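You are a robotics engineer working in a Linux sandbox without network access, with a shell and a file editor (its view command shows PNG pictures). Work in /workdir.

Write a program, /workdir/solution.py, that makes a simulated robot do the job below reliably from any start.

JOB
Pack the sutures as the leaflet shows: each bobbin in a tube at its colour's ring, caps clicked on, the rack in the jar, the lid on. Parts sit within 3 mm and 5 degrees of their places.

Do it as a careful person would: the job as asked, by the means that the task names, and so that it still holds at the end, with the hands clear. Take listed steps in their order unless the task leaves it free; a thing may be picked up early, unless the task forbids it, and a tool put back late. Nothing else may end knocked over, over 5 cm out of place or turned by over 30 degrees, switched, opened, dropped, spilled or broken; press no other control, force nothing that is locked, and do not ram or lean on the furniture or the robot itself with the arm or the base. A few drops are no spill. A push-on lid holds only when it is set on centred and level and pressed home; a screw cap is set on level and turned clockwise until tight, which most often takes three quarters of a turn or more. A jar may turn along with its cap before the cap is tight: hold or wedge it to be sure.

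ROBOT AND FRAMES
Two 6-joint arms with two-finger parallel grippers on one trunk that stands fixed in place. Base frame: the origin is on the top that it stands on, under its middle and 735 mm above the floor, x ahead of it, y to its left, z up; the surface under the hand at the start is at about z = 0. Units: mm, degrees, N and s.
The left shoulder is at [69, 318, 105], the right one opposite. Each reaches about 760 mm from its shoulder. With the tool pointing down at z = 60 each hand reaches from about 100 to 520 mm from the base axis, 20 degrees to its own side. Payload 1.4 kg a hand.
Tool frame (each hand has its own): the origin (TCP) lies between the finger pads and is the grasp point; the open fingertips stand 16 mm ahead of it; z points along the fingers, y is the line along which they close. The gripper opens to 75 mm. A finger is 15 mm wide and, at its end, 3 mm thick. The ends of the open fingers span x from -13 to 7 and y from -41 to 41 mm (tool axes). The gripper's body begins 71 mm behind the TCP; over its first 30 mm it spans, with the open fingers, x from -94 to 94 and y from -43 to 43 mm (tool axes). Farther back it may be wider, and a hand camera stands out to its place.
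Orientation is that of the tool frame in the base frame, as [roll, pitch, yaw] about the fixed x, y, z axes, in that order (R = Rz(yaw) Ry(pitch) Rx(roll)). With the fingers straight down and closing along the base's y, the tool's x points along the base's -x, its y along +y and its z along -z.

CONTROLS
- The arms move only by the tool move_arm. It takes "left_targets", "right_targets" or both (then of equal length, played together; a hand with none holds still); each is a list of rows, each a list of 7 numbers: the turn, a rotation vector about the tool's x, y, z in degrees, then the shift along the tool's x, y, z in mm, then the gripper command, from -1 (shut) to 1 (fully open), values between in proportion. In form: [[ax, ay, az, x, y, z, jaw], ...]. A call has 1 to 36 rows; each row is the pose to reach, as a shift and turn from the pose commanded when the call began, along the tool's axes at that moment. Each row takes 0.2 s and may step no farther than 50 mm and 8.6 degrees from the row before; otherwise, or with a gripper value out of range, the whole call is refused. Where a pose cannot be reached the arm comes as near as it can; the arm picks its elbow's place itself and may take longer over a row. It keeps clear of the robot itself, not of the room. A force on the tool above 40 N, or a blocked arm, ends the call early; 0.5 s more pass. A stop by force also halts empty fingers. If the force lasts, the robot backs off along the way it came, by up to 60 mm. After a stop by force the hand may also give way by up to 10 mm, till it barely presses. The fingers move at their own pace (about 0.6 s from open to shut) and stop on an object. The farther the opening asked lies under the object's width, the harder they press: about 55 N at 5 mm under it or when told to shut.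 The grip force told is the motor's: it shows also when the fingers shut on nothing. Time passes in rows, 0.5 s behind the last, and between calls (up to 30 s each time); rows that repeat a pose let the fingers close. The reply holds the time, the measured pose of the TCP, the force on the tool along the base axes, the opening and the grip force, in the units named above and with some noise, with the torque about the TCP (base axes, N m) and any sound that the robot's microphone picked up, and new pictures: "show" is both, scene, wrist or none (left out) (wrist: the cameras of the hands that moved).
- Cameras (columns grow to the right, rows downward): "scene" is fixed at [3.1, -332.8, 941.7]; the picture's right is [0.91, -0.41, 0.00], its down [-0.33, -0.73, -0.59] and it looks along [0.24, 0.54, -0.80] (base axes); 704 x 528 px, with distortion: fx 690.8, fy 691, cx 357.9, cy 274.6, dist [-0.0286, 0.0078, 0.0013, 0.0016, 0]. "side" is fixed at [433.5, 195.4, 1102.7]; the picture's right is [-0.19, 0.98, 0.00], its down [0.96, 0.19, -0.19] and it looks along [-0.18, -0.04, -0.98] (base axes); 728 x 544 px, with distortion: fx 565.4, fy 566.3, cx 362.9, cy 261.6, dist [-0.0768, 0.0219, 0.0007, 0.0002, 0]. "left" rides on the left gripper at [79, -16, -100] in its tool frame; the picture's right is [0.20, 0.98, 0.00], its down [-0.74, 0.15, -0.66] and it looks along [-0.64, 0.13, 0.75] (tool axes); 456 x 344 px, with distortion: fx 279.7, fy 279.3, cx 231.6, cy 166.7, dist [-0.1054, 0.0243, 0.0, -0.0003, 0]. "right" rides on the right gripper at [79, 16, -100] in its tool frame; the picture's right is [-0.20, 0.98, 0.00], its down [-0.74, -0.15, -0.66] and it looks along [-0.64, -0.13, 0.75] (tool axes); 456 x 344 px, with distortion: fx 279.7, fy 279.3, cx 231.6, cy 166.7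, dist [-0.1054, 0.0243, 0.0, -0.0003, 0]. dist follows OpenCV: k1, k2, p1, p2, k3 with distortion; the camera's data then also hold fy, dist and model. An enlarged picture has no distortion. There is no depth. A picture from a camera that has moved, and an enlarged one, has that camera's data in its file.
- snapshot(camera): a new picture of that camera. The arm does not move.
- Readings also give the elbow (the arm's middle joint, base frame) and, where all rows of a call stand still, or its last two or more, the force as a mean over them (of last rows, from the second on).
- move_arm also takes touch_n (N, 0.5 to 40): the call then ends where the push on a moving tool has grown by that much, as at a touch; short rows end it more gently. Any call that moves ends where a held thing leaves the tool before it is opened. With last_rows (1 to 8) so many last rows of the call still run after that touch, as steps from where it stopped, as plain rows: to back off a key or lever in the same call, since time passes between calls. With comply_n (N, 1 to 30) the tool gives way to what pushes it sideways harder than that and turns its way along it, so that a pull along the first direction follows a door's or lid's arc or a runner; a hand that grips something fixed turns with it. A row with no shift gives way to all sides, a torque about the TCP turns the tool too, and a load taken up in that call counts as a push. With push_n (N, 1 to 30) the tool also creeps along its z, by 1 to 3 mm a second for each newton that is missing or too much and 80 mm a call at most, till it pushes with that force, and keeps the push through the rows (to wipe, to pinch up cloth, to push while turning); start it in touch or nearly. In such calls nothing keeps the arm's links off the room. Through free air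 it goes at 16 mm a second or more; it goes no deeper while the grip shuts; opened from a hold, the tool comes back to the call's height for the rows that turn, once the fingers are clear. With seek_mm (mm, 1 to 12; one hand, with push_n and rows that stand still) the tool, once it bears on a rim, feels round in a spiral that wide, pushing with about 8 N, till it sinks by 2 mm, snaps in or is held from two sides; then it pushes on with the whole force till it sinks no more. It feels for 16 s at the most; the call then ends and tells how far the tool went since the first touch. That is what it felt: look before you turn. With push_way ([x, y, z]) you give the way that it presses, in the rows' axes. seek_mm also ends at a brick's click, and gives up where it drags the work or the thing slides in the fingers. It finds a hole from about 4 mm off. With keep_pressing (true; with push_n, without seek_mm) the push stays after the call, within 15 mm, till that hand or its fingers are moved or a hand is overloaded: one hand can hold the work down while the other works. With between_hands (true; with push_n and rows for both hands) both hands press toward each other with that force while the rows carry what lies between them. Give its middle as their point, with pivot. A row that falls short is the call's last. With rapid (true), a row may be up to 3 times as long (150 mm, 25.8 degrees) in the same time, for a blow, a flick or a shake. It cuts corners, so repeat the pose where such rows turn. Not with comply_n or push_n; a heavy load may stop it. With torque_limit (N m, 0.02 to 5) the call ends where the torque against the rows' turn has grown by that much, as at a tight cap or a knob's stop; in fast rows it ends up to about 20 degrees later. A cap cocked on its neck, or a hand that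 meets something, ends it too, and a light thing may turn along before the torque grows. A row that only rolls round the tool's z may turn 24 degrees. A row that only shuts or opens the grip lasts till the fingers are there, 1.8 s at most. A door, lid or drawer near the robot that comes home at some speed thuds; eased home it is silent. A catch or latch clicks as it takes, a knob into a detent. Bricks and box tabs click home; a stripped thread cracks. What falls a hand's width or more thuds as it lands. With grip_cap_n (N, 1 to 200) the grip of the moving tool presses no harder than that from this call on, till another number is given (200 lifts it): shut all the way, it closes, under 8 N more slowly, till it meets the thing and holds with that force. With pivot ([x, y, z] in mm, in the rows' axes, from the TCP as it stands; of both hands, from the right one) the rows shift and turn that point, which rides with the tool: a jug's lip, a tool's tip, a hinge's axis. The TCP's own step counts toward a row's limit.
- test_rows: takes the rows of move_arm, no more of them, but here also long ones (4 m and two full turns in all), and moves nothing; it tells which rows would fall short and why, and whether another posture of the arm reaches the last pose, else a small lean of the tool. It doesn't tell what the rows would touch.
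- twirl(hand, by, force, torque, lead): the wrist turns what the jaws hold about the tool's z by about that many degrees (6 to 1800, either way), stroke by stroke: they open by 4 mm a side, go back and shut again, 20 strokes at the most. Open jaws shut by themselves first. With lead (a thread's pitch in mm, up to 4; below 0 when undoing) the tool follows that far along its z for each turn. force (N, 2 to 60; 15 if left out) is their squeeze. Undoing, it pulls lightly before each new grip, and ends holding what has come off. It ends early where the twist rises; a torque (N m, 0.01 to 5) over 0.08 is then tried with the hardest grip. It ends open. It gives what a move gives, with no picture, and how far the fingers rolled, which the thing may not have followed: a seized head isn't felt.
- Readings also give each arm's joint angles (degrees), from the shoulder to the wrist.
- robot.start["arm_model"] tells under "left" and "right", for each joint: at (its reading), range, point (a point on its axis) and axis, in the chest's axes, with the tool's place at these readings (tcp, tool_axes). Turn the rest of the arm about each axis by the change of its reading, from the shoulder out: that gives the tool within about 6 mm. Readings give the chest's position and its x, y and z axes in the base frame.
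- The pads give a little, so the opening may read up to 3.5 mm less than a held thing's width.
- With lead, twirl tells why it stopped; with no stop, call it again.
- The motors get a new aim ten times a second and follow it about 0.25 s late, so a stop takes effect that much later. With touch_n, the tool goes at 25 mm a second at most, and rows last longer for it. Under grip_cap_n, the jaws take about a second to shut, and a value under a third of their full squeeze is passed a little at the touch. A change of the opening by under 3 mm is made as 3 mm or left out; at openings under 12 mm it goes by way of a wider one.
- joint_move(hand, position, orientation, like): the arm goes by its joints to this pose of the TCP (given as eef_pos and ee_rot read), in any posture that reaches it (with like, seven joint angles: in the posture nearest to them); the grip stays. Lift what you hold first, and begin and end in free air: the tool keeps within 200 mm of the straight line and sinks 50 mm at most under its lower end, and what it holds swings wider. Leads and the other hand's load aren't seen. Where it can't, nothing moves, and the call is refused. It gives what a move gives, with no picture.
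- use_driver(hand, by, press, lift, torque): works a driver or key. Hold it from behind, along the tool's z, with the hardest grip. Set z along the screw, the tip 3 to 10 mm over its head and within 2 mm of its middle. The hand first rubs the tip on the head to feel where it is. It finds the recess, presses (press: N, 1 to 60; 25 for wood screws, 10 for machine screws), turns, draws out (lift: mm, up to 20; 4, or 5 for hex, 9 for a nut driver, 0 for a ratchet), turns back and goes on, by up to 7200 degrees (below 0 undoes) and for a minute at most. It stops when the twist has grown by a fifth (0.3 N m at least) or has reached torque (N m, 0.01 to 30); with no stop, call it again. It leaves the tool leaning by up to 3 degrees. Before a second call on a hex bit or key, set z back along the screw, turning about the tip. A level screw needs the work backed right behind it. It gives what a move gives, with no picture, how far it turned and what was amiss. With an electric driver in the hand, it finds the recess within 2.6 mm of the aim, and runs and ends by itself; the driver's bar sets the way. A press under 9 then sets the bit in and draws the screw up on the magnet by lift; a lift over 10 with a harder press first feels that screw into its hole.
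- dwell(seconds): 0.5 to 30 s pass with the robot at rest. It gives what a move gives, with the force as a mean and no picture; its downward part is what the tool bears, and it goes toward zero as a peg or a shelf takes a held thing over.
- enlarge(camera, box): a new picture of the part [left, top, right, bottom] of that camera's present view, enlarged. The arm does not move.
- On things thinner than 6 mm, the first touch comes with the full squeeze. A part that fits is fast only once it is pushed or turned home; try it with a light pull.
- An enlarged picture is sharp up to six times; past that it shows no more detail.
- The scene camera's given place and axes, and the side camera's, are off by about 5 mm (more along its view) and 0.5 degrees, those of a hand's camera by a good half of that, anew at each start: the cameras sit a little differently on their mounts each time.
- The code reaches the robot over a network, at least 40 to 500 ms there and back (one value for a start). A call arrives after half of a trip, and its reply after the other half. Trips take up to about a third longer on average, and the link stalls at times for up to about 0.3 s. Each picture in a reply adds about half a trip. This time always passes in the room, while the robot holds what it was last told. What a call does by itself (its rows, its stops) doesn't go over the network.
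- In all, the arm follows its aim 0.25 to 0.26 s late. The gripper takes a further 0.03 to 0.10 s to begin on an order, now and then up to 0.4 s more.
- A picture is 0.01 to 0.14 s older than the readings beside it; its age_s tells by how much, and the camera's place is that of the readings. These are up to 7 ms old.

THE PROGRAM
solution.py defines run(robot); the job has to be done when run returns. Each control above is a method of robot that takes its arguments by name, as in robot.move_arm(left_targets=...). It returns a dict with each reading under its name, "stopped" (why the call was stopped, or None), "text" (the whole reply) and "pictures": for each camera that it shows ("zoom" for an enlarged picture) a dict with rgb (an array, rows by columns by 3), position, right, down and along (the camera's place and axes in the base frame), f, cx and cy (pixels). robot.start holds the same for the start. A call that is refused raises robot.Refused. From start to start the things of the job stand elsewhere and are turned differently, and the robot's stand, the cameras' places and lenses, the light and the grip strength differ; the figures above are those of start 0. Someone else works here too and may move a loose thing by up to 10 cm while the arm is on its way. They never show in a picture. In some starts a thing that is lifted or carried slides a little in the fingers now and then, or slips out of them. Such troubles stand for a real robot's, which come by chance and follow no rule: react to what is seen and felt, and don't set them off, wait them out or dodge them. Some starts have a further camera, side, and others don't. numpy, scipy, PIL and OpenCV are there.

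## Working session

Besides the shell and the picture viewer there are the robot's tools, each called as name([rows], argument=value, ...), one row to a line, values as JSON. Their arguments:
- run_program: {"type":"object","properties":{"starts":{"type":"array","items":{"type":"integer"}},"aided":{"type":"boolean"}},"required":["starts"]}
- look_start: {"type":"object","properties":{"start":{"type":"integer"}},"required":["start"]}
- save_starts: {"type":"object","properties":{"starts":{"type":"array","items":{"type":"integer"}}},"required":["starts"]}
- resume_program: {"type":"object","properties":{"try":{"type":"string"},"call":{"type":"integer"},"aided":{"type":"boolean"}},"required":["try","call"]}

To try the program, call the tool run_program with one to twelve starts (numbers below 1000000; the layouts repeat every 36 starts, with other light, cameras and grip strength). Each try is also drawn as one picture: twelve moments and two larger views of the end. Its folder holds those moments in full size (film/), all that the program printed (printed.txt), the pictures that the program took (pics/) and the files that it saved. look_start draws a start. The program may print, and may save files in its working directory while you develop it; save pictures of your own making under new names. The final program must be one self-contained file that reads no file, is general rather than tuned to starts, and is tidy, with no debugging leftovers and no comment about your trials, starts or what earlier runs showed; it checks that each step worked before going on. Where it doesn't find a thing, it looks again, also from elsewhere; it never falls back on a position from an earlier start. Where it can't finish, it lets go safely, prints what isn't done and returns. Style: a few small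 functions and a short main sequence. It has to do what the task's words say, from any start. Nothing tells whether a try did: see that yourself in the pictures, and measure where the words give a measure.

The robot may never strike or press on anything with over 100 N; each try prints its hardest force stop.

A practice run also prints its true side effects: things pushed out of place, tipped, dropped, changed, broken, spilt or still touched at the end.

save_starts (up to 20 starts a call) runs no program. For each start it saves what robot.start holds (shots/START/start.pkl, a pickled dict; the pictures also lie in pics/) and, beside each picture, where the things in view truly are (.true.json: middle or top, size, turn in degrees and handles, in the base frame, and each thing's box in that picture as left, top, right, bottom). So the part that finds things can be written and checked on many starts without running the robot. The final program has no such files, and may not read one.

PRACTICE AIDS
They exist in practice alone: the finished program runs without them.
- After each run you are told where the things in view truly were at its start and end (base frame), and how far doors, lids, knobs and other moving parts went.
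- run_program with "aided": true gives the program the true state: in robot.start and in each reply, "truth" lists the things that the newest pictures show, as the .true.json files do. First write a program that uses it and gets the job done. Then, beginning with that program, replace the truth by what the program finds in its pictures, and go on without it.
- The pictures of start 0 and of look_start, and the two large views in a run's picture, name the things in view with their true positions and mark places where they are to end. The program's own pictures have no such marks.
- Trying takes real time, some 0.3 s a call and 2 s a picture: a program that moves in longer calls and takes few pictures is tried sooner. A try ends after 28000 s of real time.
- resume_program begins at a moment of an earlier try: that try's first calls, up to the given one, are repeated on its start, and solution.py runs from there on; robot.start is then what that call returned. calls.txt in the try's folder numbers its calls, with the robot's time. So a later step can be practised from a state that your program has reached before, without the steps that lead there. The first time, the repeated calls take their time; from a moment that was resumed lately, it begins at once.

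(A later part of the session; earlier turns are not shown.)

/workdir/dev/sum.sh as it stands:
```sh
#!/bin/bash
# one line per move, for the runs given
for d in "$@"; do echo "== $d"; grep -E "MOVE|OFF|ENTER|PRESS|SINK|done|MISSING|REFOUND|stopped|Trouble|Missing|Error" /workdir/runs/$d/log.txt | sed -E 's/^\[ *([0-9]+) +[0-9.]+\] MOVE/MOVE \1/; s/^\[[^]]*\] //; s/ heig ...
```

run_program(starts=[0,1,3,4,6,7,8,9], aided=true)

```text
start 0: the program ran to its end; ended at 1045 s after 706 calls; force stops 0; side effects: none; picture: runs/014_start0/film.png
truly, at the start (base frame, mm): tube rack middle [222.0, 218.0, 59.0], turned -71.0 degrees; suture tube middle [365.0, 502.0, 41.0], turned 28.0 degrees; suture bobbin middle [253.0, 429.0, 35.0], turned 8.0 degrees; suture tube middle [383.0, 466.0, 41.0], turned 28.0 degrees; suture bobbin middle [236.0, 548.0, 35.0], turned 8.0 degrees; suture tube middle [402.0, 431.0, 41.0], turned 28.0 degrees; suture bobbin middle [265.0, 350.0, 35.0], turned 8.0 degrees; suture tube middle [420.0, 396.0, 41.0], turned 28.0 degrees; suture bobbin middle [242.0, 509.0, 35.0], turned 8.0 degrees; suture tube middle [439.0, 360.0, 41.0], turned 28.0 degrees; suture bobbin middle [259.0, 390.0, 35.0], turned 8.0 degrees; suture tube middle [457.0, 325.0, 41.0], turned 28.0 degrees; suture bobbin middle [247.0, 469.0, 35.0], turned 8.0 degrees; soaking jar middle [424.0, -144.0, 67.0], turned -14.0 degrees; steel lid middle [430.0, 81.0, 19.0], turned -9.0 degrees; tube cap middle [238.0, 70.0, 12.0], turned -2.0 degrees
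truly, at the end (base frame, mm): tube rack middle [429.0, -141.0, 64.0], turned -127.0 degrees; suture tube middle [459.0, -129.0, 45.0], turned -149.0 degrees; suture bobbin middle [405.0, -123.0, 43.0], turned -84.0 degrees; suture tube middle [433.0, -110.0, 45.0], turned -127.0 degrees; suture bobbin middle [433.0, -111.0, 43.0], turned -155.0 degrees; suture tube middle [405.0, -123.0, 45.0], turned -39.0 degrees; suture bobbin middle [426.0, -173.0, 43.0], turned -69.0 degrees; suture tube middle [455.0, -159.0, 45.0], turned 2.0 degrees; suture bobbin middle [455.0, -160.0, 43.0], turned -126.0 degrees; suture tube middle [401.0, -154.0, 45.0], turned -117.0 degrees; suture bobbin middle [459.0, -129.0, 43.0], turned -80.0 degrees; suture tube middle [426.0, -173.0, 45.0], turned -35.0 degrees; suture bobbin middle [400.0, -154.0, 43.0], turned -70.0 degrees; soaking jar middle [427.0, -142.0, 67.0], turned -15.0 degrees; steel lid middle [427.0, -142.0, 145.0], turned -39.0 degrees; tube cap middle [433.0, -110.0, 78.0], turned -46.0 degrees

start 1: the program ran to its end; ended at 1332 s after 734 calls; force stops 0; side effects: none; picture: runs/014_start1/film.png
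truly, at the start (base frame, mm): tube rack middle [374.0, 206.0, 59.0], turned 83.0 degrees; suture tube middle [363.0, 577.0, 41.0], turned 10.0 degrees; suture bobbin middle [224.0, 439.0, 35.0], turned -3.0 degrees; suture tube middle [370.0, 538.0, 41.0], turned 10.0 degrees; suture bobbin middle [230.0, 558.0, 35.0], turned -3.0 degrees; suture tube middle [378.0, 498.0, 41.0], turned 10.0 degrees; suture bobbin middle [220.0, 359.0, 35.0], turned -3.0 degrees; suture tube middle [385.0, 459.0, 41.0], turned 10.0 degrees; suture bobbin middle [228.0, 518.0, 35.0], turned -3.0 degrees; suture tube middle [392.0, 420.0, 41.0], turned 10.0 degrees; suture bobbin middle [222.0, 399.0, 35.0], turned -3.0 degrees; suture tube middle [399.0, 380.0, 41.0], turned 10.0 degrees; suture bobbin middle [226.0, 479.0, 35.0], turned -3.0 degrees; soaking jar middle [474.0, -119.0, 67.0], turned 72.0 degrees; steel lid middle [413.0, 34.0, 19.0], turned 12.0 degrees; tube cap middle [144.0, 91.0, 12.0], turned 6.0 degrees
truly, at the end (base frame, mm): tube rack middle [485.0, -112.0, 64.0], turned 62.0 degrees; suture tube middle [458.0, -97.0, 45.0], turned -80.0 degrees; suture bobbin middle [513.0, -127.0, 43.0], turned -71.0 degrees; suture tube middle [484.0, -81.0, 45.0], turned -108.0 degrees; suture bobbin middle [513.0, -96.0, 43.0], turned -123.0 degrees; suture tube middle [459.0, -129.0, 45.0], turned -27.0 degrees; suture bobbin middle [484.0, -81.0, 43.0], turned -121.0 degrees; suture tube middle [487.0, -144.0, 45.0], turned -48.0 degrees; suture bobbin middle [458.0, -97.0, 43.0], turned -88.0 degrees; suture tube middle [513.0, -127.0, 45.0], turned 10.0 degrees; suture bobbin middle [459.0, -129.0, 43.0], turned -110.0 degrees; suture tube middle [512.0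, -96.0, 45.0], turned -109.0 degrees; suture bobbin middle [487.0, -144.0, 43.0], turned -64.0 degrees; soaking jar middle [482.0, -113.0, 67.0], turned 72.0 degrees; steel lid middle [483.0, -114.0, 145.0], turned -8.0 degrees; tube cap middle [459.0, -129.0, 78.0], turned -45.0 degrees
<run_path>.Trouble: the jar is not to be seen

start 3: the program ran to its end; ended at 970 s after 644 calls; force stops 0; side effects: none; picture: runs/014_start3/film.png
truly, at the start (base frame, mm): tube rack middle [277.0, 181.0, 59.0], turned -86.0 degrees; suture tube middle [465.0, 349.0, 41.0], turned -1.0 degrees; suture bobbin middle [246.0, 396.0, 35.0], turned 16.0 degrees; suture tube middle [464.0, 309.0, 41.0], turned -1.0 degrees; suture bobbin middle [212.0, 511.0, 35.0], turned 16.0 degrees; suture tube middle [463.0, 269.0, 41.0], turned -1.0 degrees; suture bobbin middle [268.0, 319.0, 35.0], turned 16.0 degrees; suture tube middle [462.0, 229.0, 41.0], turned -1.0 degrees; suture bobbin middle [223.0, 473.0, 35.0], turned 16.0 degrees; suture tube middle [461.0, 189.0, 41.0], turned -1.0 degrees; suture bobbin middle [257.0, 357.0, 35.0], turned 16.0 degrees; suture tube middle [460.0, 149.0, 41.0], turned -1.0 degrees; suture bobbin middle [235.0, 434.0, 35.0], turned 16.0 degrees; soaking jar middle [473.0, -152.0, 67.0], turned -108.0 degrees; steel lid middle [439.0, 40.0, 19.0], turned -3.0 degrees; tube cap middle [203.0, 24.0, 12.0], turned 19.0 degrees
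truly, at the end (base frame, mm): tube rack middle [274.0, 183.0, 59.0], turned -85.0 degrees; suture tube middle [261.0, 154.0, 40.0], turned 30.0 degrees; suture bobbin middle [243.0, 180.0, 38.0], turned -36.0 degrees; suture tube middle [293.0, 157.0, 40.0], turned -21.0 degrees; suture bobbin middle [262.0, 154.0, 38.0], turned -45.0 degrees; suture tube middle [306.0, 186.0, 40.0], turned 40.0 degrees; suture bobbin middle [293.0, 157.0, 38.0], turned -29.0 degrees; suture tube middle [288.0, 211.0, 40.0], turned -82.0 degrees; suture bobbin middle [307.0, 185.0, 38.0], turned -95.0 degrees; suture tube middle [257.0, 209.0, 40.0], turned -61.0 degrees; suture bobbin middle [288.0, 212.0, 38.0], turned -37.0 degrees; suture tube middle [243.0, 180.0, 40.0], turned 8.0 degrees; suture bobbin middle [257.0, 209.0, 38.0], turned -45.0 degrees; soaking jar middle [473.0, -152.0, 67.0], turned -108.0 degrees; steel lid middle [439.0, 40.0, 19.0], turned -3.0 degrees; tube cap middle [288.0, 211.0, 73.0], turned 100.0 degrees
<run_path>.Trouble: the cap is not to be seen

start 4: the program ran to its end; ended at 977 s after 710 calls; force stops 0; side effects: none; picture: runs/014_start4/film.png
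truly, at the start (base frame, mm): tube rack middle [281.0, 276.0, 59.0], turned -22.0 degrees; suture tube middle [416.0, 499.0, 41.0], turned 11.0 degrees; suture bobbin middle [163.0, 375.0, 35.0], turned 8.0 degrees; suture tube middle [424.0, 460.0, 41.0], turned 11.0 degrees; suture bobbin middle [146.0, 494.0, 35.0], turned 8.0 degrees; suture tube middle [431.0, 421.0, 41.0], turned 11.0 degrees; suture bobbin middle [175.0, 296.0, 35.0], turned 8.0 degrees; suture tube middle [438.0, 381.0, 41.0], turned 11.0 degrees; suture bobbin middle [152.0, 454.0, 35.0], turned 8.0 degrees; suture tube middle [446.0, 342.0, 41.0], turned 11.0 degrees; suture bobbin middle [169.0, 336.0, 35.0], turned 8.0 degrees; suture tube middle [453.0, 303.0, 41.0], turned 11.0 degrees; suture bobbin middle [158.0, 415.0, 35.0], turned 8.0 degrees; soaking jar middle [435.0, -167.0, 67.0], turned 13.0 degrees; steel lid middle [400.0, 97.0, 19.0], turned 2.0 degrees; tube cap middle [213.0, 49.0, 12.0], turned -5.0 degrees
truly, at the end (base frame, mm): tube rack middle [443.0, -164.0, 64.0], turned -71.0 degrees; suture tube middle [419.0, -143.0, 45.0], turned -46.0 degrees; suture bobbin middle [412.0, -174.0, 43.0], turned -120.0 degrees; suture tube middle [449.0, -133.0, 45.0], turned -101.0 degrees; suture bobbin middle [418.0, -143.0, 43.0], turned -121.0 degrees; suture tube middle [437.0, -194.0, 45.0], turned -74.0 degrees; suture bobbin middle [467.0, -184.0, 43.0], turned -41.0 degrees; suture tube middle [473.0, -154.0, 45.0], turned -130.0 degrees; suture bobbin middle [473.0, -154.0, 43.0], turned -145.0 degrees; suture tube middle [467.0, -185.0, 45.0], turned -10.0 degrees; suture bobbin middle [448.0, -133.0, 43.0], turned -46.0 degrees; suture tube middle [413.0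, -174.0, 45.0], turned 12.0 degrees; suture bobbin middle [436.0, -195.0, 43.0], turned -88.0 degrees; soaking jar middle [440.0, -165.0, 67.0], turned 13.0 degrees; steel lid middle [441.0, -166.0, 145.0], turned -31.0 degrees; tube cap middle [473.0, -154.0, 78.0], turned 26.0 degrees
<run_path>.Missing: the jar is not where it was

start 6: the program ran to its end; ended at 1154 s after 704 calls; force stops 0; side effects: none; picture: runs/014_start6/film.png
truly, at the start (base frame, mm): tube rack middle [286.0, 120.0, 59.0], turned 163.0 degrees; suture tube middle [441.0, 420.0, 41.0], turned 3.0 degrees; suture bobbin middle [239.0, 342.0, 35.0], turned 10.0 degrees; suture tube middle [443.0, 381.0, 41.0], turned 3.0 degrees; suture bobbin middle [218.0, 460.0, 35.0], turned 10.0 degrees; suture tube middle [445.0, 341.0, 41.0], turned 3.0 degrees; suture bobbin middle [252.0, 263.0, 35.0], turned 10.0 degrees; suture tube middle [448.0, 301.0, 41.0], turned 3.0 degrees; suture bobbin middle [225.0, 421.0, 35.0], turned 10.0 degrees; suture tube middle [450.0, 261.0, 41.0], turned 3.0 degrees; suture bobbin middle [246.0, 302.0, 35.0], turned 10.0 degrees; suture tube middle [452.0, 221.0, 41.0], turned 3.0 degrees; suture bobbin middle [232.0, 381.0, 35.0], turned 10.0 degrees; soaking jar middle [530.0, -242.0, 67.0], turned -63.0 degrees; steel lid middle [439.0, -4.0, 19.0], turned 1.0 degrees; tube cap middle [264.0, -44.0, 12.0], turned -7.0 degrees
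truly, at the end (base frame, mm): tube rack middle [439.0, -228.0, 64.0], turned 113.0 degrees; suture tube middle [414.0, -209.0, 45.0], turned -77.0 degrees; suture bobbin middle [467.0, -217.0, 43.0], turned -109.0 degrees; suture tube middle [443.0, -197.0, 45.0], turned -77.0 degrees; suture bobbin middle [443.0, -197.0, 43.0], turned -141.0 degrees; suture tube middle [434.0, -259.0, 45.0], turned -59.0 degrees; suture bobbin middle [414.0, -210.0, 43.0], turned -62.0 degrees; suture tube middle [463.0, -247.0, 45.0], turned -7.0 degrees; suture bobbin middle [410.0, -241.0, 43.0], turned -126.0 degrees; suture tube middle [410.0, -241.0, 45.0], turned -116.0 degrees; suture bobbin middle [434.0, -259.0, 43.0], turned -82.0 degrees; suture tube middle [467.0, -216.0, 45.0], turned -123.0 degrees; suture bobbin middle [464.0, -247.0, 43.0], turned -172.0 degrees; soaking jar middle [437.0, -230.0, 67.0], turned -64.0 degrees; steel lid middle [437.0, -231.0, 145.0], turned -29.0 degrees; tube cap middle [467.0, -216.0, 78.0], turned -97.0 degrees
<run_path>.Trouble: the lid is not to be seen

start 7: the program ran to its end; ended at 1075 s after 687 calls; force stops 0; side effects: none; picture: runs/014_start7/film.png
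truly, at the start (base frame, mm): tube rack middle [259.0, 161.0, 59.0], turned -153.0 degrees; suture tube middle [414.0, 365.0, 41.0], turned -9.0 degrees; suture bobbin middle [246.0, 343.0, 35.0], turned 20.0 degrees; suture tube middle [408.0, 325.0, 41.0], turned -9.0 degrees; suture bobbin middle [204.0, 455.0, 35.0], turned 20.0 degrees; suture tube middle [402.0, 286.0, 41.0], turned -9.0 degrees; suture bobbin middle [274.0, 268.0, 35.0], turned 20.0 degrees; suture tube middle [395.0, 246.0, 41.0], turned -9.0 degrees; suture bobbin middle [218.0, 418.0, 35.0], turned 20.0 degrees; suture tube middle [389.0, 207.0, 41.0], turned -9.0 degrees; suture bobbin middle [260.0, 305.0, 35.0], turned 20.0 degrees; suture tube middle [382.0, 167.0, 41.0], turned -9.0 degrees; suture bobbin middle [232.0, 380.0, 35.0], turned 20.0 degrees; soaking jar middle [441.0, -142.0, 67.0], turned 131.0 degrees; steel lid middle [431.0, 38.0, 19.0], turned -85.0 degrees; tube cap middle [194.0, 24.0, 12.0], turned 0.0 degrees
truly, at the end (base frame, mm): tube rack middle [445.0, -148.0, 64.0], turned 160.0 degrees; suture tube middle [456.0, -118.0, 45.0], turned -145.0 degrees; suture bobbin middle [457.0, -119.0, 43.0], turned -130.0 degrees; suture tube middle [425.0, -123.0, 45.0], turned -72.0 degrees; suture bobbin middle [425.0, -124.0, 43.0], turned -117.0 degrees; suture tube middle [465.0, -172.0, 45.0], turned -14.0 degrees; suture bobbin middle [414.0, -153.0, 43.0], turned -49.0 degrees; suture tube middle [476.0, -142.0, 45.0], turned -145.0 degrees; suture bobbin middle [435.0, -179.0, 43.0], turned -89.0 degrees; suture tube middle [435.0, -178.0, 45.0], turned -73.0 degrees; suture bobbin middle [465.0, -173.0, 43.0], turned -149.0 degrees; suture tube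 middle [414.0, -153.0, 45.0], turned 15.0 degrees; suture bobbin middle [475.0, -143.0, 43.0], turned -100.0 degrees; soaking jar middle [442.0, -149.0, 67.0], turned 134.0 degrees; steel lid middle [444.0, -149.0, 145.0], turned -104.0 degrees; tube cap middle [476.0, -142.0, 78.0], turned 24.0 degrees
<run_path>.Missing: the jar is not where it was

start 8: the program ran to its end; ended at 897 s after 590 calls; force stops 0; side effects: none; picture: runs/014_start8/film.png
truly, at the start (base frame, mm): tube rack middle [246.0, 201.0, 59.0], turned 94.0 degrees; suture tube middle [466.0, 429.0, 41.0], turned -12.0 degrees; suture bobbin middle [225.0, 433.0, 35.0], turned -28.0 degrees; suture tube middle [458.0, 390.0, 41.0], turned -12.0 degrees; suture bobbin middle [283.0, 538.0, 35.0], turned -28.0 degrees; suture tube middle [449.0, 351.0, 41.0], turned -12.0 degrees; suture bobbin middle [187.0, 362.0, 35.0], turned -28.0 degrees; suture tube middle [441.0, 312.0, 41.0], turned -12.0 degrees; suture bobbin middle [263.0, 503.0, 35.0], turned -28.0 degrees; suture tube middle [433.0, 273.0, 41.0], turned -12.0 degrees; suture bobbin middle [206.0, 397.0, 35.0], turned -28.0 degrees; suture tube middle [425.0, 233.0, 41.0], turned -12.0 degrees; suture bobbin middle [244.0, 468.0, 35.0], turned -28.0 degrees; soaking jar middle [423.0, -141.0, 67.0], turned 87.0 degrees; steel lid middle [433.0, 115.0, 19.0], turned 2.0 degrees; tube cap middle [198.0, 78.0, 12.0], turned -30.0 degrees
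truly, at the end (base frame, mm): tube rack middle [245.0, 201.0, 59.0], turned 93.0 degrees; suture tube middle [213.0, 199.0, 40.0], turned -44.0 degrees; suture bobbin middle [275.0, 202.0, 38.0], turned 175.0 degrees; suture tube middle [231.0, 172.0, 40.0], turned -11.0 degrees; suture bobbin middle [260.0, 229.0, 38.0], turned -117.0 degrees; suture tube middle [262.0, 174.0, 40.0], turned -22.0 degrees; suture bobbin middle [227.0, 226.0, 38.0], turned -149.0 degrees; suture tube middle [276.0, 202.0, 40.0], turned 36.0 degrees; suture bobbin middle [213.0, 199.0, 38.0], turned -90.0 degrees; suture tube middle [227.0, 226.0, 40.0], turned -74.0 degrees; suture bobbin middle [231.0, 172.0, 38.0], turned -115.0 degrees; suture tube middle [259.0, 229.0, 40.0], turned -95.0 degrees; suture bobbin middle [262.0, 175.0, 38.0], turned -98.0 degrees; soaking jar middle [386.0, -68.0, 67.0], turned 84.0 degrees; steel lid middle [433.0, 115.0, 19.0], turned 2.0 degrees; tube cap middle [259.0, 229.0, 73.0], turned 51.0 degrees
<run_path>.Missing: the jar is not where it was

start 9: the program ran to its end; ended at 838 s after 562 calls; force stops 0; side effects: none; picture: runs/014_start9/film.png
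truly, at the start (base frame, mm): tube rack middle [206.0, 200.0, 59.0], turned 154.0 degrees; suture tube middle [358.0, 418.0, 41.0], turned 10.0 degrees; suture bobbin middle [236.0, 382.0, 35.0], turned 8.0 degrees; suture tube middle [365.0, 379.0, 41.0], turned 10.0 degrees; suture bobbin middle [220.0, 501.0, 35.0], turned 8.0 degrees; suture tube middle [372.0, 339.0, 41.0], turned 10.0 degrees; suture bobbin middle [246.0, 303.0, 35.0], turned 8.0 degrees; suture tube middle [379.0, 300.0, 41.0], turned 10.0 degrees; suture bobbin middle [225.0, 461.0, 35.0], turned 8.0 degrees; suture tube middle [385.0, 260.0, 41.0], turned 10.0 degrees; suture bobbin middle [241.0, 342.0, 35.0], turned 8.0 degrees; suture tube middle [392.0, 221.0, 41.0], turned 10.0 degrees; suture bobbin middle [230.0, 422.0, 35.0], turned 8.0 degrees; soaking jar middle [451.0, -133.0, 67.0], turned -167.0 degrees; steel lid middle [379.0, 111.0, 19.0], turned -8.0 degrees; tube cap middle [200.0, 42.0, 12.0], turned -25.0 degrees
truly, at the end (base frame, mm): tube rack middle [204.0, 203.0, 59.0], turned 153.0 degrees; suture tube middle [219.0, 230.0, 40.0], turned -103.0 degrees; suture bobbin middle [219.0, 230.0, 38.0], turned -58.0 degrees; suture tube middle [173.0, 201.0, 40.0], turned 2.0 degrees; suture bobbin middle [188.0, 230.0, 38.0], turned -136.0 degrees; suture tube middle [188.0, 229.0, 40.0], turned -91.0 degrees; suture bobbin middle [173.0, 201.0, 38.0], turned -42.0 degrees; suture tube middle [190.0, 175.0, 40.0], turned -90.0 degrees; suture bobbin middle [191.0, 174.0, 38.0], turned -88.0 degrees; suture tube middle [221.0, 176.0, 40.0], turned -9.0 degrees; suture bobbin middle [221.0, 176.0, 38.0], turned -43.0 degrees; suture tube middle [236.0, 204.0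, 40.0], turned 79.0 degrees; suture bobbin middle [236.0, 204.0, 38.0], turned -146.0 degrees; soaking jar middle [451.0, -133.0, 67.0], turned -167.0 degrees; steel lid middle [379.0, 111.0, 19.0], turned -8.0 degrees; tube cap middle [188.0, 229.0, 73.0], turned -25.0 degrees
<run_path>.Trouble: out of reach
```

```bash
cd /workdir; for s in 0 1 3 4 6 7 8 9; do echo "== $s"; grep -E "TRUTH MOVED|MISSING|REFOUND|COLOUR COSTS|done;|stopped" runs/014_start$s/log.txt | grep -v "tube rack" | cut -c1-150 | head -14; done
```

```text
== 0
[ 94  281.5] COLOUR COSTS [[0.30000001192092896, 2.0], [0.9399999976158142, 1.25], [0.20000000298023224, 2.4100000858306885], [0.5600000023841858, 1.3
[659  980.1] TRUTH MOVED soaking jar [424.0, -144.0, 67.0] -> [428.0, -142.0, 70.0] yaw -14.0 -14.0 tilt 4
[660  987.5] TRUTH MOVED soaking jar [428.0, -142.0, 70.0] -> [427.0, -142.0, 67.0] yaw -14.0 -14.0 tilt 0
[685 1015.4] TRUTH MOVED steel lid [430.0, 81.0, 19.0] -> [428.0, 79.0, 50.0] yaw -9.0 -9.0 tilt 0
[687 1021.0] TRUTH MOVED steel lid [428.0, 79.0, 50.0] -> [311.0, -258.0, 220.0] yaw -9.0 -68.0 tilt 5
[689 1024.1] TRUTH MOVED steel lid [311.0, -258.0, 220.0] -> [427.0, -144.0, 179.0] yaw -68.0 -39.0 tilt 1
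[691 1025.8] TRUTH MOVED steel lid [427.0, -144.0, 179.0] -> [427.0, -143.0, 153.0] yaw -39.0 -39.0 tilt 1
[698 1031.0] TRUTH MOVED steel lid [427.0, -143.0, 153.0] -> [428.0, -142.0, 146.0] yaw -39.0 -38.0 tilt 0
[706 1045.4] done; real 1086 cpu 173
== 1
[102  342.7] COLOUR COSTS [[0.9200000166893005, 2.2699999809265137], [0.2199999988079071, 2.0199999809265137], [0.23999999463558197, 2.279999971389770
[615 1105.2] TRUTH MOVED soaking jar [474.0, -119.0, 67.0] -> [476.0, -117.0, 69.0] yaw 72.0 72.0 tilt 2
[616 1112.6] TRUTH MOVED soaking jar [476.0, -117.0, 69.0] -> [482.0, -113.0, 67.0] yaw 72.0 72.0 tilt 0
[645 1149.4] TRUTH MOVED steel lid [413.0, 34.0, 19.0] -> [413.0, 32.0, 49.0] yaw 12.0 12.0 tilt 1
[647 1154.4] TRUTH MOVED steel lid [413.0, 32.0, 49.0] -> [379.0, -221.0, 207.0] yaw 12.0 -38.0 tilt 5
[649 1157.8] TRUTH MOVED steel lid [379.0, -221.0, 207.0] -> [480.0, -116.0, 181.0] yaw -38.0 -8.0 tilt 0
[651 1160.0] TRUTH MOVED steel lid [480.0, -116.0, 181.0] -> [482.0, -115.0, 154.0] yaw -8.0 -8.0 tilt 1
[660 1167.7] TRUTH MOVED steel lid [482.0, -115.0, 154.0] -> [482.0, -114.0, 146.0] yaw -8.0 -8.0 tilt 0
[664 1172.5] MISSING the jar is not where it was
[734 1331.5] done; real 1302 cpu 324
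== 3
[ 90  273.0] COLOUR COSTS [[0.18000000715255737, 1.8300000429153442], [0.8600000143051147, 1.2200000286102295], [0.15000000596046448, 2.46000003814697
[114  328.6] MISSING the block of tubes is not where it was
[120  338.0] REFOUND [465.74 248.42   6.61]
[568  837.7] MISSING the cap is not where it was
[644  970.1] done; real 1045 cpu 202
== 4
[ 94  270.4] COLOUR COSTS [[0.6600000262260437, 2.1600000858306885], [0.27000001072883606, 1.2100000381469727], [0.1899999976158142, 2.5], [0.40000000
[587  842.4]    r 32rows last[78.07 -3.66 96.   -1.  ] pos[ 441.7 -166.2  248.5] F[-4.2 -1.1 -3. ] open 15.1 gf 36.0 {'touch_n': 10} {'stopped': "stop
[603  858.5] TRUTH MOVED soaking jar [435.0, -167.0, 67.0] -> [440.0, -165.0, 67.0] yaw 13.0 13.0 tilt 0
[624  881.0] TRUTH MOVED steel lid [400.0, 97.0, 19.0] -> [399.0, 96.0, 49.0] yaw 2.0 2.0 tilt 0
[626  886.6] TRUTH MOVED steel lid [399.0, 96.0, 49.0] -> [321.0, -283.0, 213.0] yaw 2.0 -59.0 tilt 5
[628  889.5] TRUTH MOVED steel lid [321.0, -283.0, 213.0] -> [442.0, -166.0, 180.0] yaw -59.0 -31.0 tilt 0
[630  891.1] TRUTH MOVED steel lid [442.0, -166.0, 180.0] -> [442.0, -166.0, 154.0] yaw -31.0 -31.0 tilt 0
[639  895.7] TRUTH MOVED steel lid [442.0, -166.0, 154.0] -> [441.0, -166.0, 146.0] yaw -31.0 -31.0 tilt 0
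[643  900.0] MISSING the jar is not where it was
[649  909.0] REFOUND [ 443.65 -163.54   -2.82]
[657  918.0] TRUTH MOVED steel lid [441.0, -166.0, 146.0] -> [440.0, -166.0, 178.0] yaw -31.0 -31.0 tilt 0
[659  921.0] TRUTH MOVED steel lid [440.0, -166.0, 178.0] -> [323.0, -284.0, 218.0] yaw -31.0 -61.0 tilt 5
[661  923.9] TRUTH MOVED steel lid [323.0, -284.0, 218.0] -> [440.0, -168.0, 178.0] yaw -61.0 -32.0 tilt 1
[663  925.2] TRUTH MOVED steel lid [440.0, -168.0, 178.0] -> [443.0, -165.0, 153.0] yaw -32.0 -31.0 tilt 1
== 6
[  7   12.4] TRUTH MOVED soaking jar [530.0, -242.0, 67.0] -> [437.0, -230.0, 67.0] yaw -63.0 -64.0 tilt 0
[ 91  283.9] COLOUR COSTS [[0.9599999785423279, 2.069999933242798], [0.23000000417232513, 1.659999966621399], [0.20000000298023224, 2.1500000953674316
[608  983.2] TRUTH MOVED steel lid [439.0, -4.0, 19.0] -> [439.0, -4.0, 49.0] yaw 1.0 1.0 tilt 0
[610  988.5] TRUTH MOVED steel lid [439.0, -4.0, 49.0] -> [339.0, -284.0, 177.0] yaw 1.0 -79.0 tilt 5
[612  992.1] TRUTH MOVED steel lid [339.0, -284.0, 177.0] -> [437.0, -233.0, 180.0] yaw -79.0 -30.0 tilt 0
[614  994.0] TRUTH MOVED steel lid [437.0, -233.0, 180.0] -> [436.0, -233.0, 155.0] yaw -30.0 -30.0 tilt 0
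[618  997.7] TRUTH MOVED steel lid [436.0, -233.0, 155.0] -> [437.0, -231.0, 147.0] yaw -30.0 -29.0 tilt 0
[622 1002.0] MISSING the jar is not where it was
[626 1008.2] REFOUND [ 437.16 -230.43   -0.71]
[628 1011.8] MISSING the lid is not where it was
[704 1153.8] done; real 1119 cpu 223
== 7
[ 94  294.9] COLOUR COSTS [[0.7699999809265137, 1.940000057220459], [0.2199999988079071, 1.399999976158142], [0.23999999463558197, 2.119999885559082],
[651 1023.2] TRUTH MOVED steel lid [431.0, 38.0, 19.0] -> [430.0, 38.0, 49.0] yaw -85.0 -85.0 tilt 1
[653 1028.4] TRUTH MOVED soaking jar [441.0, -142.0, 67.0] -> [442.0, -148.0, 67.0] yaw 131.0 134.0 tilt 0
[653 1028.4] TRUTH MOVED steel lid [430.0, 38.0, 49.0] -> [339.0, -250.0, 207.0] yaw -85.0 -134.0 tilt 5
[655 1031.5] TRUTH MOVED steel lid [339.0, -250.0, 207.0] -> [446.0, -148.0, 179.0] yaw -134.0 -105.0 tilt 0
[657 1033.4] TRUTH MOVED steel lid [446.0, -148.0, 179.0] -> [445.0, -149.0, 153.0] yaw -105.0 -105.0 tilt 1
[665 1040.1] TRUTH MOVED steel lid [445.0, -149.0, 153.0] -> [444.0, -149.0, 145.0] yaw -105.0 -104.0 tilt 0
[669 1044.5] MISSING the jar is not where it was
[673 1050.9] REFOUND [ 446.01 -148.32   -2.18]
[675 1054.7] MISSING the jar is not where it was
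[679 1061.2] REFOUND [ 445.01 -148.32   -2.18]
[681 1064.8] MISSING the jar is not where it was
[685 1071.3] REFOUND [ 446.51 -148.32   -2.18]
[687 1075.0] MISSING the jar is not where it was
== 8
[ 90  268.1] COLOUR COSTS [[1.7000000476837158, 1.9600000381469727], [0.49000000953674316, 1.850000023841858], [0.33000001311302185, 2.450000047683716
[589  896.3] TRUTH MOVED soaking jar [423.0, -141.0, 67.0] -> [386.0, -68.0, 67.0] yaw 87.0 84.0 tilt 0
[590  896.3] done; real 974 cpu 166
== 9
[ 94  274.3] COLOUR COSTS [[0.47999998927116394, 1.8899999856948853], [0.41999998688697815, 1.2899999618530273], [1.6699999570846558, 2.23000001907348
[424  677.0] MISSING the cap is not where it was
[450  717.2] REFOUND [257.72 220.99   4.  ]
[562  837.6] done; real 961 cpu 173
```

```bash
cd /workdir && W=200 dev/sum.sh 014_start1 014_start3 014_start9 | cut -c1-200 | sed 's/left //; s/cost //; s/drop //'
```

```text
== 014_start1
122 tube 0.97 tilt 35 az 10 -90 0|o2.17|o0.12|E-4.11 F0.8|S3.5 3.78 F1.5
145 tube 0.78 tilt 5 az 10 30 0|o0.37|E-5.4 F0.4|S3.5 4.19 F0.3
167 tube 0.81 tilt 5 az 10 -30 0|o1.5|o0.29|E-4.98 F0.3|S3.5 4.71 F1.
194 tube 0.57 tilt 35 az 50 30 0|o0.38|E-4.27 F0.|S3.5 3.69 F1.1
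218 tube 0.51 tilt 35 az 50 -50 0|o0.68|E-3.77 F0.3|S3.5 4.09 F0.4
241 tube 0.55 tilt 35 az 40 -30 0|o1.03|o0.8|E-4.74 F1.5|S3.5 4.04 F0.8
268 bobbin 0.89 tilt 10 az 60 20 36|o1.15|o0.8|E-5.79 F-0.3|S39.5 39.21 F0.7
291 bobbin 0.61 tilt 20 az 60 20 44|o1.24|o0.13|E-5.6 F1.2|S47.5 48.01 F1.1
318 bobbin 0.55 tilt 20 az 60 -40 44|o1.59|o1.18|o0.37|E-4.41 F1.1|S47.5 49.2 F1.
345 bobbin 0.48 tilt 25 az 50 -60 36|o1.02|o0.76|E-4.48 F1.6|S39.5 40.62 F1.9
370 bobbin 0.45 tilt 25 az 60 -30 36|o1.33|o0.94|E-1.8 F9.|o0.86|E-1.58 F7.2|o1.12|o0.74|E-5.65 F-1.2|S39.5 40.98 F1.4
408 bobbin 0.27 tilt 25 az 50 -10 36|o0.58|E-5.24 F2.1|S39.5 40.22 F1.2
430 cap 1.56 tilt 5 az 290 80 0|o1.35|o0.75|E-4.21 F0.2|P4 60.89 F8.1 |P7 60.19 F12.3 |P10 58.8 F16.6 snap
457 cap 1.92 tilt 30 az 290 -50 0|o1.61|o1.42|o1.18|E-4.26 F1.3|P4 61.26 F7.7 |P7 60.57 F12.8 |P10 58.83 F17.4 snap
486 cap 1.96 tilt 30 az 300 20 0|o1.31|o1.29|o1.24|E-5.22 F0.1|P4 60.91 F9.8 |P7 59.53 F14.6 snap
514 cap 1.75 tilt 5 az 300 -50 0|o0.84|E-5.18 F0.6|P4 60.9 F8. |P7 60.0 F13.9 |P10 58.6 F16.2 snap
537 cap 1.99 tilt 5 az 300 -110 0|o0.79|E-5.46 F-1.2|P4 61.33 F10.3 |P7 60.4 F12.2 |P10 58.87 F17.7 snap
561 cap 2.03 tilt 10 az 300 -90 0|o0.33|E-5.17 F0.5|P4 60.74 F7.8 |P7 59.43 F10.7 snap
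593 right full rack 1.94 tilt 45 az 60 40 0|TRUTH MOVED tube rack [374.0, 206.0, 59.0] -> [372.0, 199.0, 87.0] yaw 83.0 83.0 tilt 2|TRUTH MOVED tube rack [372.0, 199.0, 87.0] -> [225.0, -161
631 right lid 0.05 tilt 25 az 40 20 0|TRUTH MOVED steel lid [413.0, 34.0, 19.0] -> [413.0, 32.0, 49.0] yaw 12.0 12.0 tilt 1|TRUTH MOVED steel lid [413.0, 32.0, 49.0] -> [379.0, -221.0, 207.0

== 014_start3
110 tube 1.16 tilt 5 az 360 40 0|MISSING the block of tubes is not where it was|REFOUND F6.61
120 tube 1.34 tilt 5 az 360 40 0|o1.21|o0.31|E-4.53 F-0.5|S3.5 4.12 F0.9
145 tube 0.99 tilt 5 az 360 -20 0|o1.12|o1.93|o0.52|E-4.24 F0.3|S3.5 3.32 F0.6
175 tube 0.71 tilt 35 az 10 40 0|o1.45|o0.42|E-4.67 F1.3|S3.5 3.8 F5.1
202 tube 0.7 tilt 35 az 350 -90 0|o1.4|o0.41|E-3.88 F0.2|S3.5 4.12 F1.2
228 tube 0.7 tilt 30 az 350 -70 0|o0.82|E-5.89 F1.|S3.5 3.87 F1.7
251 tube 0.58 tilt 35 az 340 -10 0|o0.26|E-4.15 F1.6|S3.5 4.78 F0.7
272 bobbin 0.78 tilt 25 az 30 -80 44|o1.75|o1.65|o1.01|E-2.18 F6.|o1.04|o0.77|E-2.47 F8.2|o1.0|E-4.76 F0.8|S47.5 47.54 F1.1
317 bobbin 0.79 tilt 10 az 10 -30 36|o1.91|o1.83|o0.89|E-4.04 F1.4|S39.5 38.96 F0.2
345 bobbin 0.54 tilt 20 az 30 -30 44|o0.64|E-3.17 F1.|S47.5 47.33 F0.8
367 bobbin 0.42 tilt 20 az 50 -10 36|o0.99|E-5.85 F1.1|S39.5 39.37 F0.6
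389 bobbin 0.39 tilt 25 az 10 -50 36|o2.1|o1.97|o1.93|E-5.42 F-0.3|S39.5 38.97 F0.9
421 bobbin 0.36 tilt 25 az 50 -10 36|o1.44|o0.35|E-1.53 F9.4|o1.47|o1.61|o0.7|E-3.94 F1.|S39.5 39.67 F0.5
463 cap 1.83 tilt 5 az 300 20 0|o1.49|o0.71|E-4.38 F0.7|P4 60.99 F10.6 |P7 59.39 F19.2 snap
488 cap 2.12 tilt 30 az 300 -30 0|o0.92|E-1.69 F8.2|o0.75|E-4.42 F1.|P4 61.17 F11.1 |P7 59.1 F12.3 |P10 57.5 F15.2 snap|TRUTH MOVED tube rack [277.0, 181.0, 59.0] -> [274.0, 183.0, 59.0
515 cap 1.69 tilt 5 az 310 -130 0|o1.32|o0.73|E-5.61 F1.4|P4 60.66 F10.4 |P7 59.16 F16.4 snap
541 cap 1.46 tilt 0 az 300 -40 0|o1.28|o0.68|E-4.87 F1.6|P4 60.78 F9.1 |P7 59.33 F14.1 snap
566 cap 1.93 tilt 5 az 300 -100 0|MISSING the cap is not where it was| raise Missing(thing)|<run_path>.Missing: the cap is not where it was| raise Trouble("the %s is not to be seen" % t

== 014_start9
114 tube 1.77 tilt 35 az 10 -90 0|o0.61|E-4.55 F1.4|S3.5 4.06 F1.2
134 tube 0.95 tilt 25 az 10 0 0|o1.49|o0.78|E-4.35 F1.|S3.5 3.49 F1.2
157 tube 0.92 tilt 35 az 20 -90 0|o0.95|E-5.72 F1.|S3.5 3.96 F1.1
177 tube 0.81 tilt 0 az 10 -90 0|o0.57|E-5.16 F0.9|S3.5 4.82 F1.4
200 tube 0.73 tilt 5 az 320 30 0|o1.46|o0.69|E-5.23 F1.3|S3.5 3.35 F0.8
224 tube 0.96 tilt 5 az 350 -30 0|o1.08|o0.89|E-5.05 F0.2|S3.5 3.73 F1.1
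253 bobbin 0.8 tilt 20 az 60 -90 44|o0.05|E-4.56 F0.5|S47.5 48.46 F0.5
275 bobbin 0.73 tilt 5 az 30 -30 36|o0.89|E-4.05 F0.5|TRUTH MOVED tube rack [206.0, 200.0, 59.0] -> [204.0, 203.0, 59.0] yaw 154.0 153.0 tilt 0|S39.5 39.75 F0.7
296 bobbin 0.7 tilt 15 az 50 -10 44|o1.31|o0.72|E-4.13 F0.9|S47.5 46.88 F1.2
320 bobbin 0.63 tilt 25 az 70 -70 36|o1.17|o0.61|E-4.27 F0.8|S39.5 39.95 F1.2
343 bobbin 0.58 tilt 20 az 60 -30 44|o1.64|o1.2|o1.02|E-4.52 F-0.5|S47.5 47.98 F0.6
369 bobbin 0.52 tilt 25 az 30 -20 36|o1.11|o0.74|E-4.74 F0.5|S39.5 39.37 F1.3
397 cap 2.2 tilt 0 az 300 -60 0|o1.53|o0.5|E-4.34 F0.8|P4 60.03 F13.1 snap
422 cap 1.8 tilt 5 az 290 -140 0|MISSING the cap is not where it was|REFOUND F4.
450 cap 1.8 tilt 5 az 300 -140 0|o1.03|o0.49|E-5.58 F0.5|P4 60.81 F13.7 |P7 58.58 F22.3 snap
475 cap 1.59 tilt 5 az 300 20 0|o1.19|o1.18|o1.15|E-4.26 F1.1|P4 60.82 F13.1 |P7 59.41 F20.8 snap
507 cap 1.63 tilt 5 az 280 -40 0|o0.74|E-5.04 F1.3|P4 60.79 F11.6 |P7 59.35 F19. snap
534 cap 1.86 tilt 5 az 290 -100 0|o1.33|o1.2|o1.1|E-4.43 F-0.6|P4 60.91 F13.1 |P7 59.71 F18.2 snap| raise Trouble("out of reach")|<run_path>.Trouble: out of reach|done; real 961 cpu 173
```

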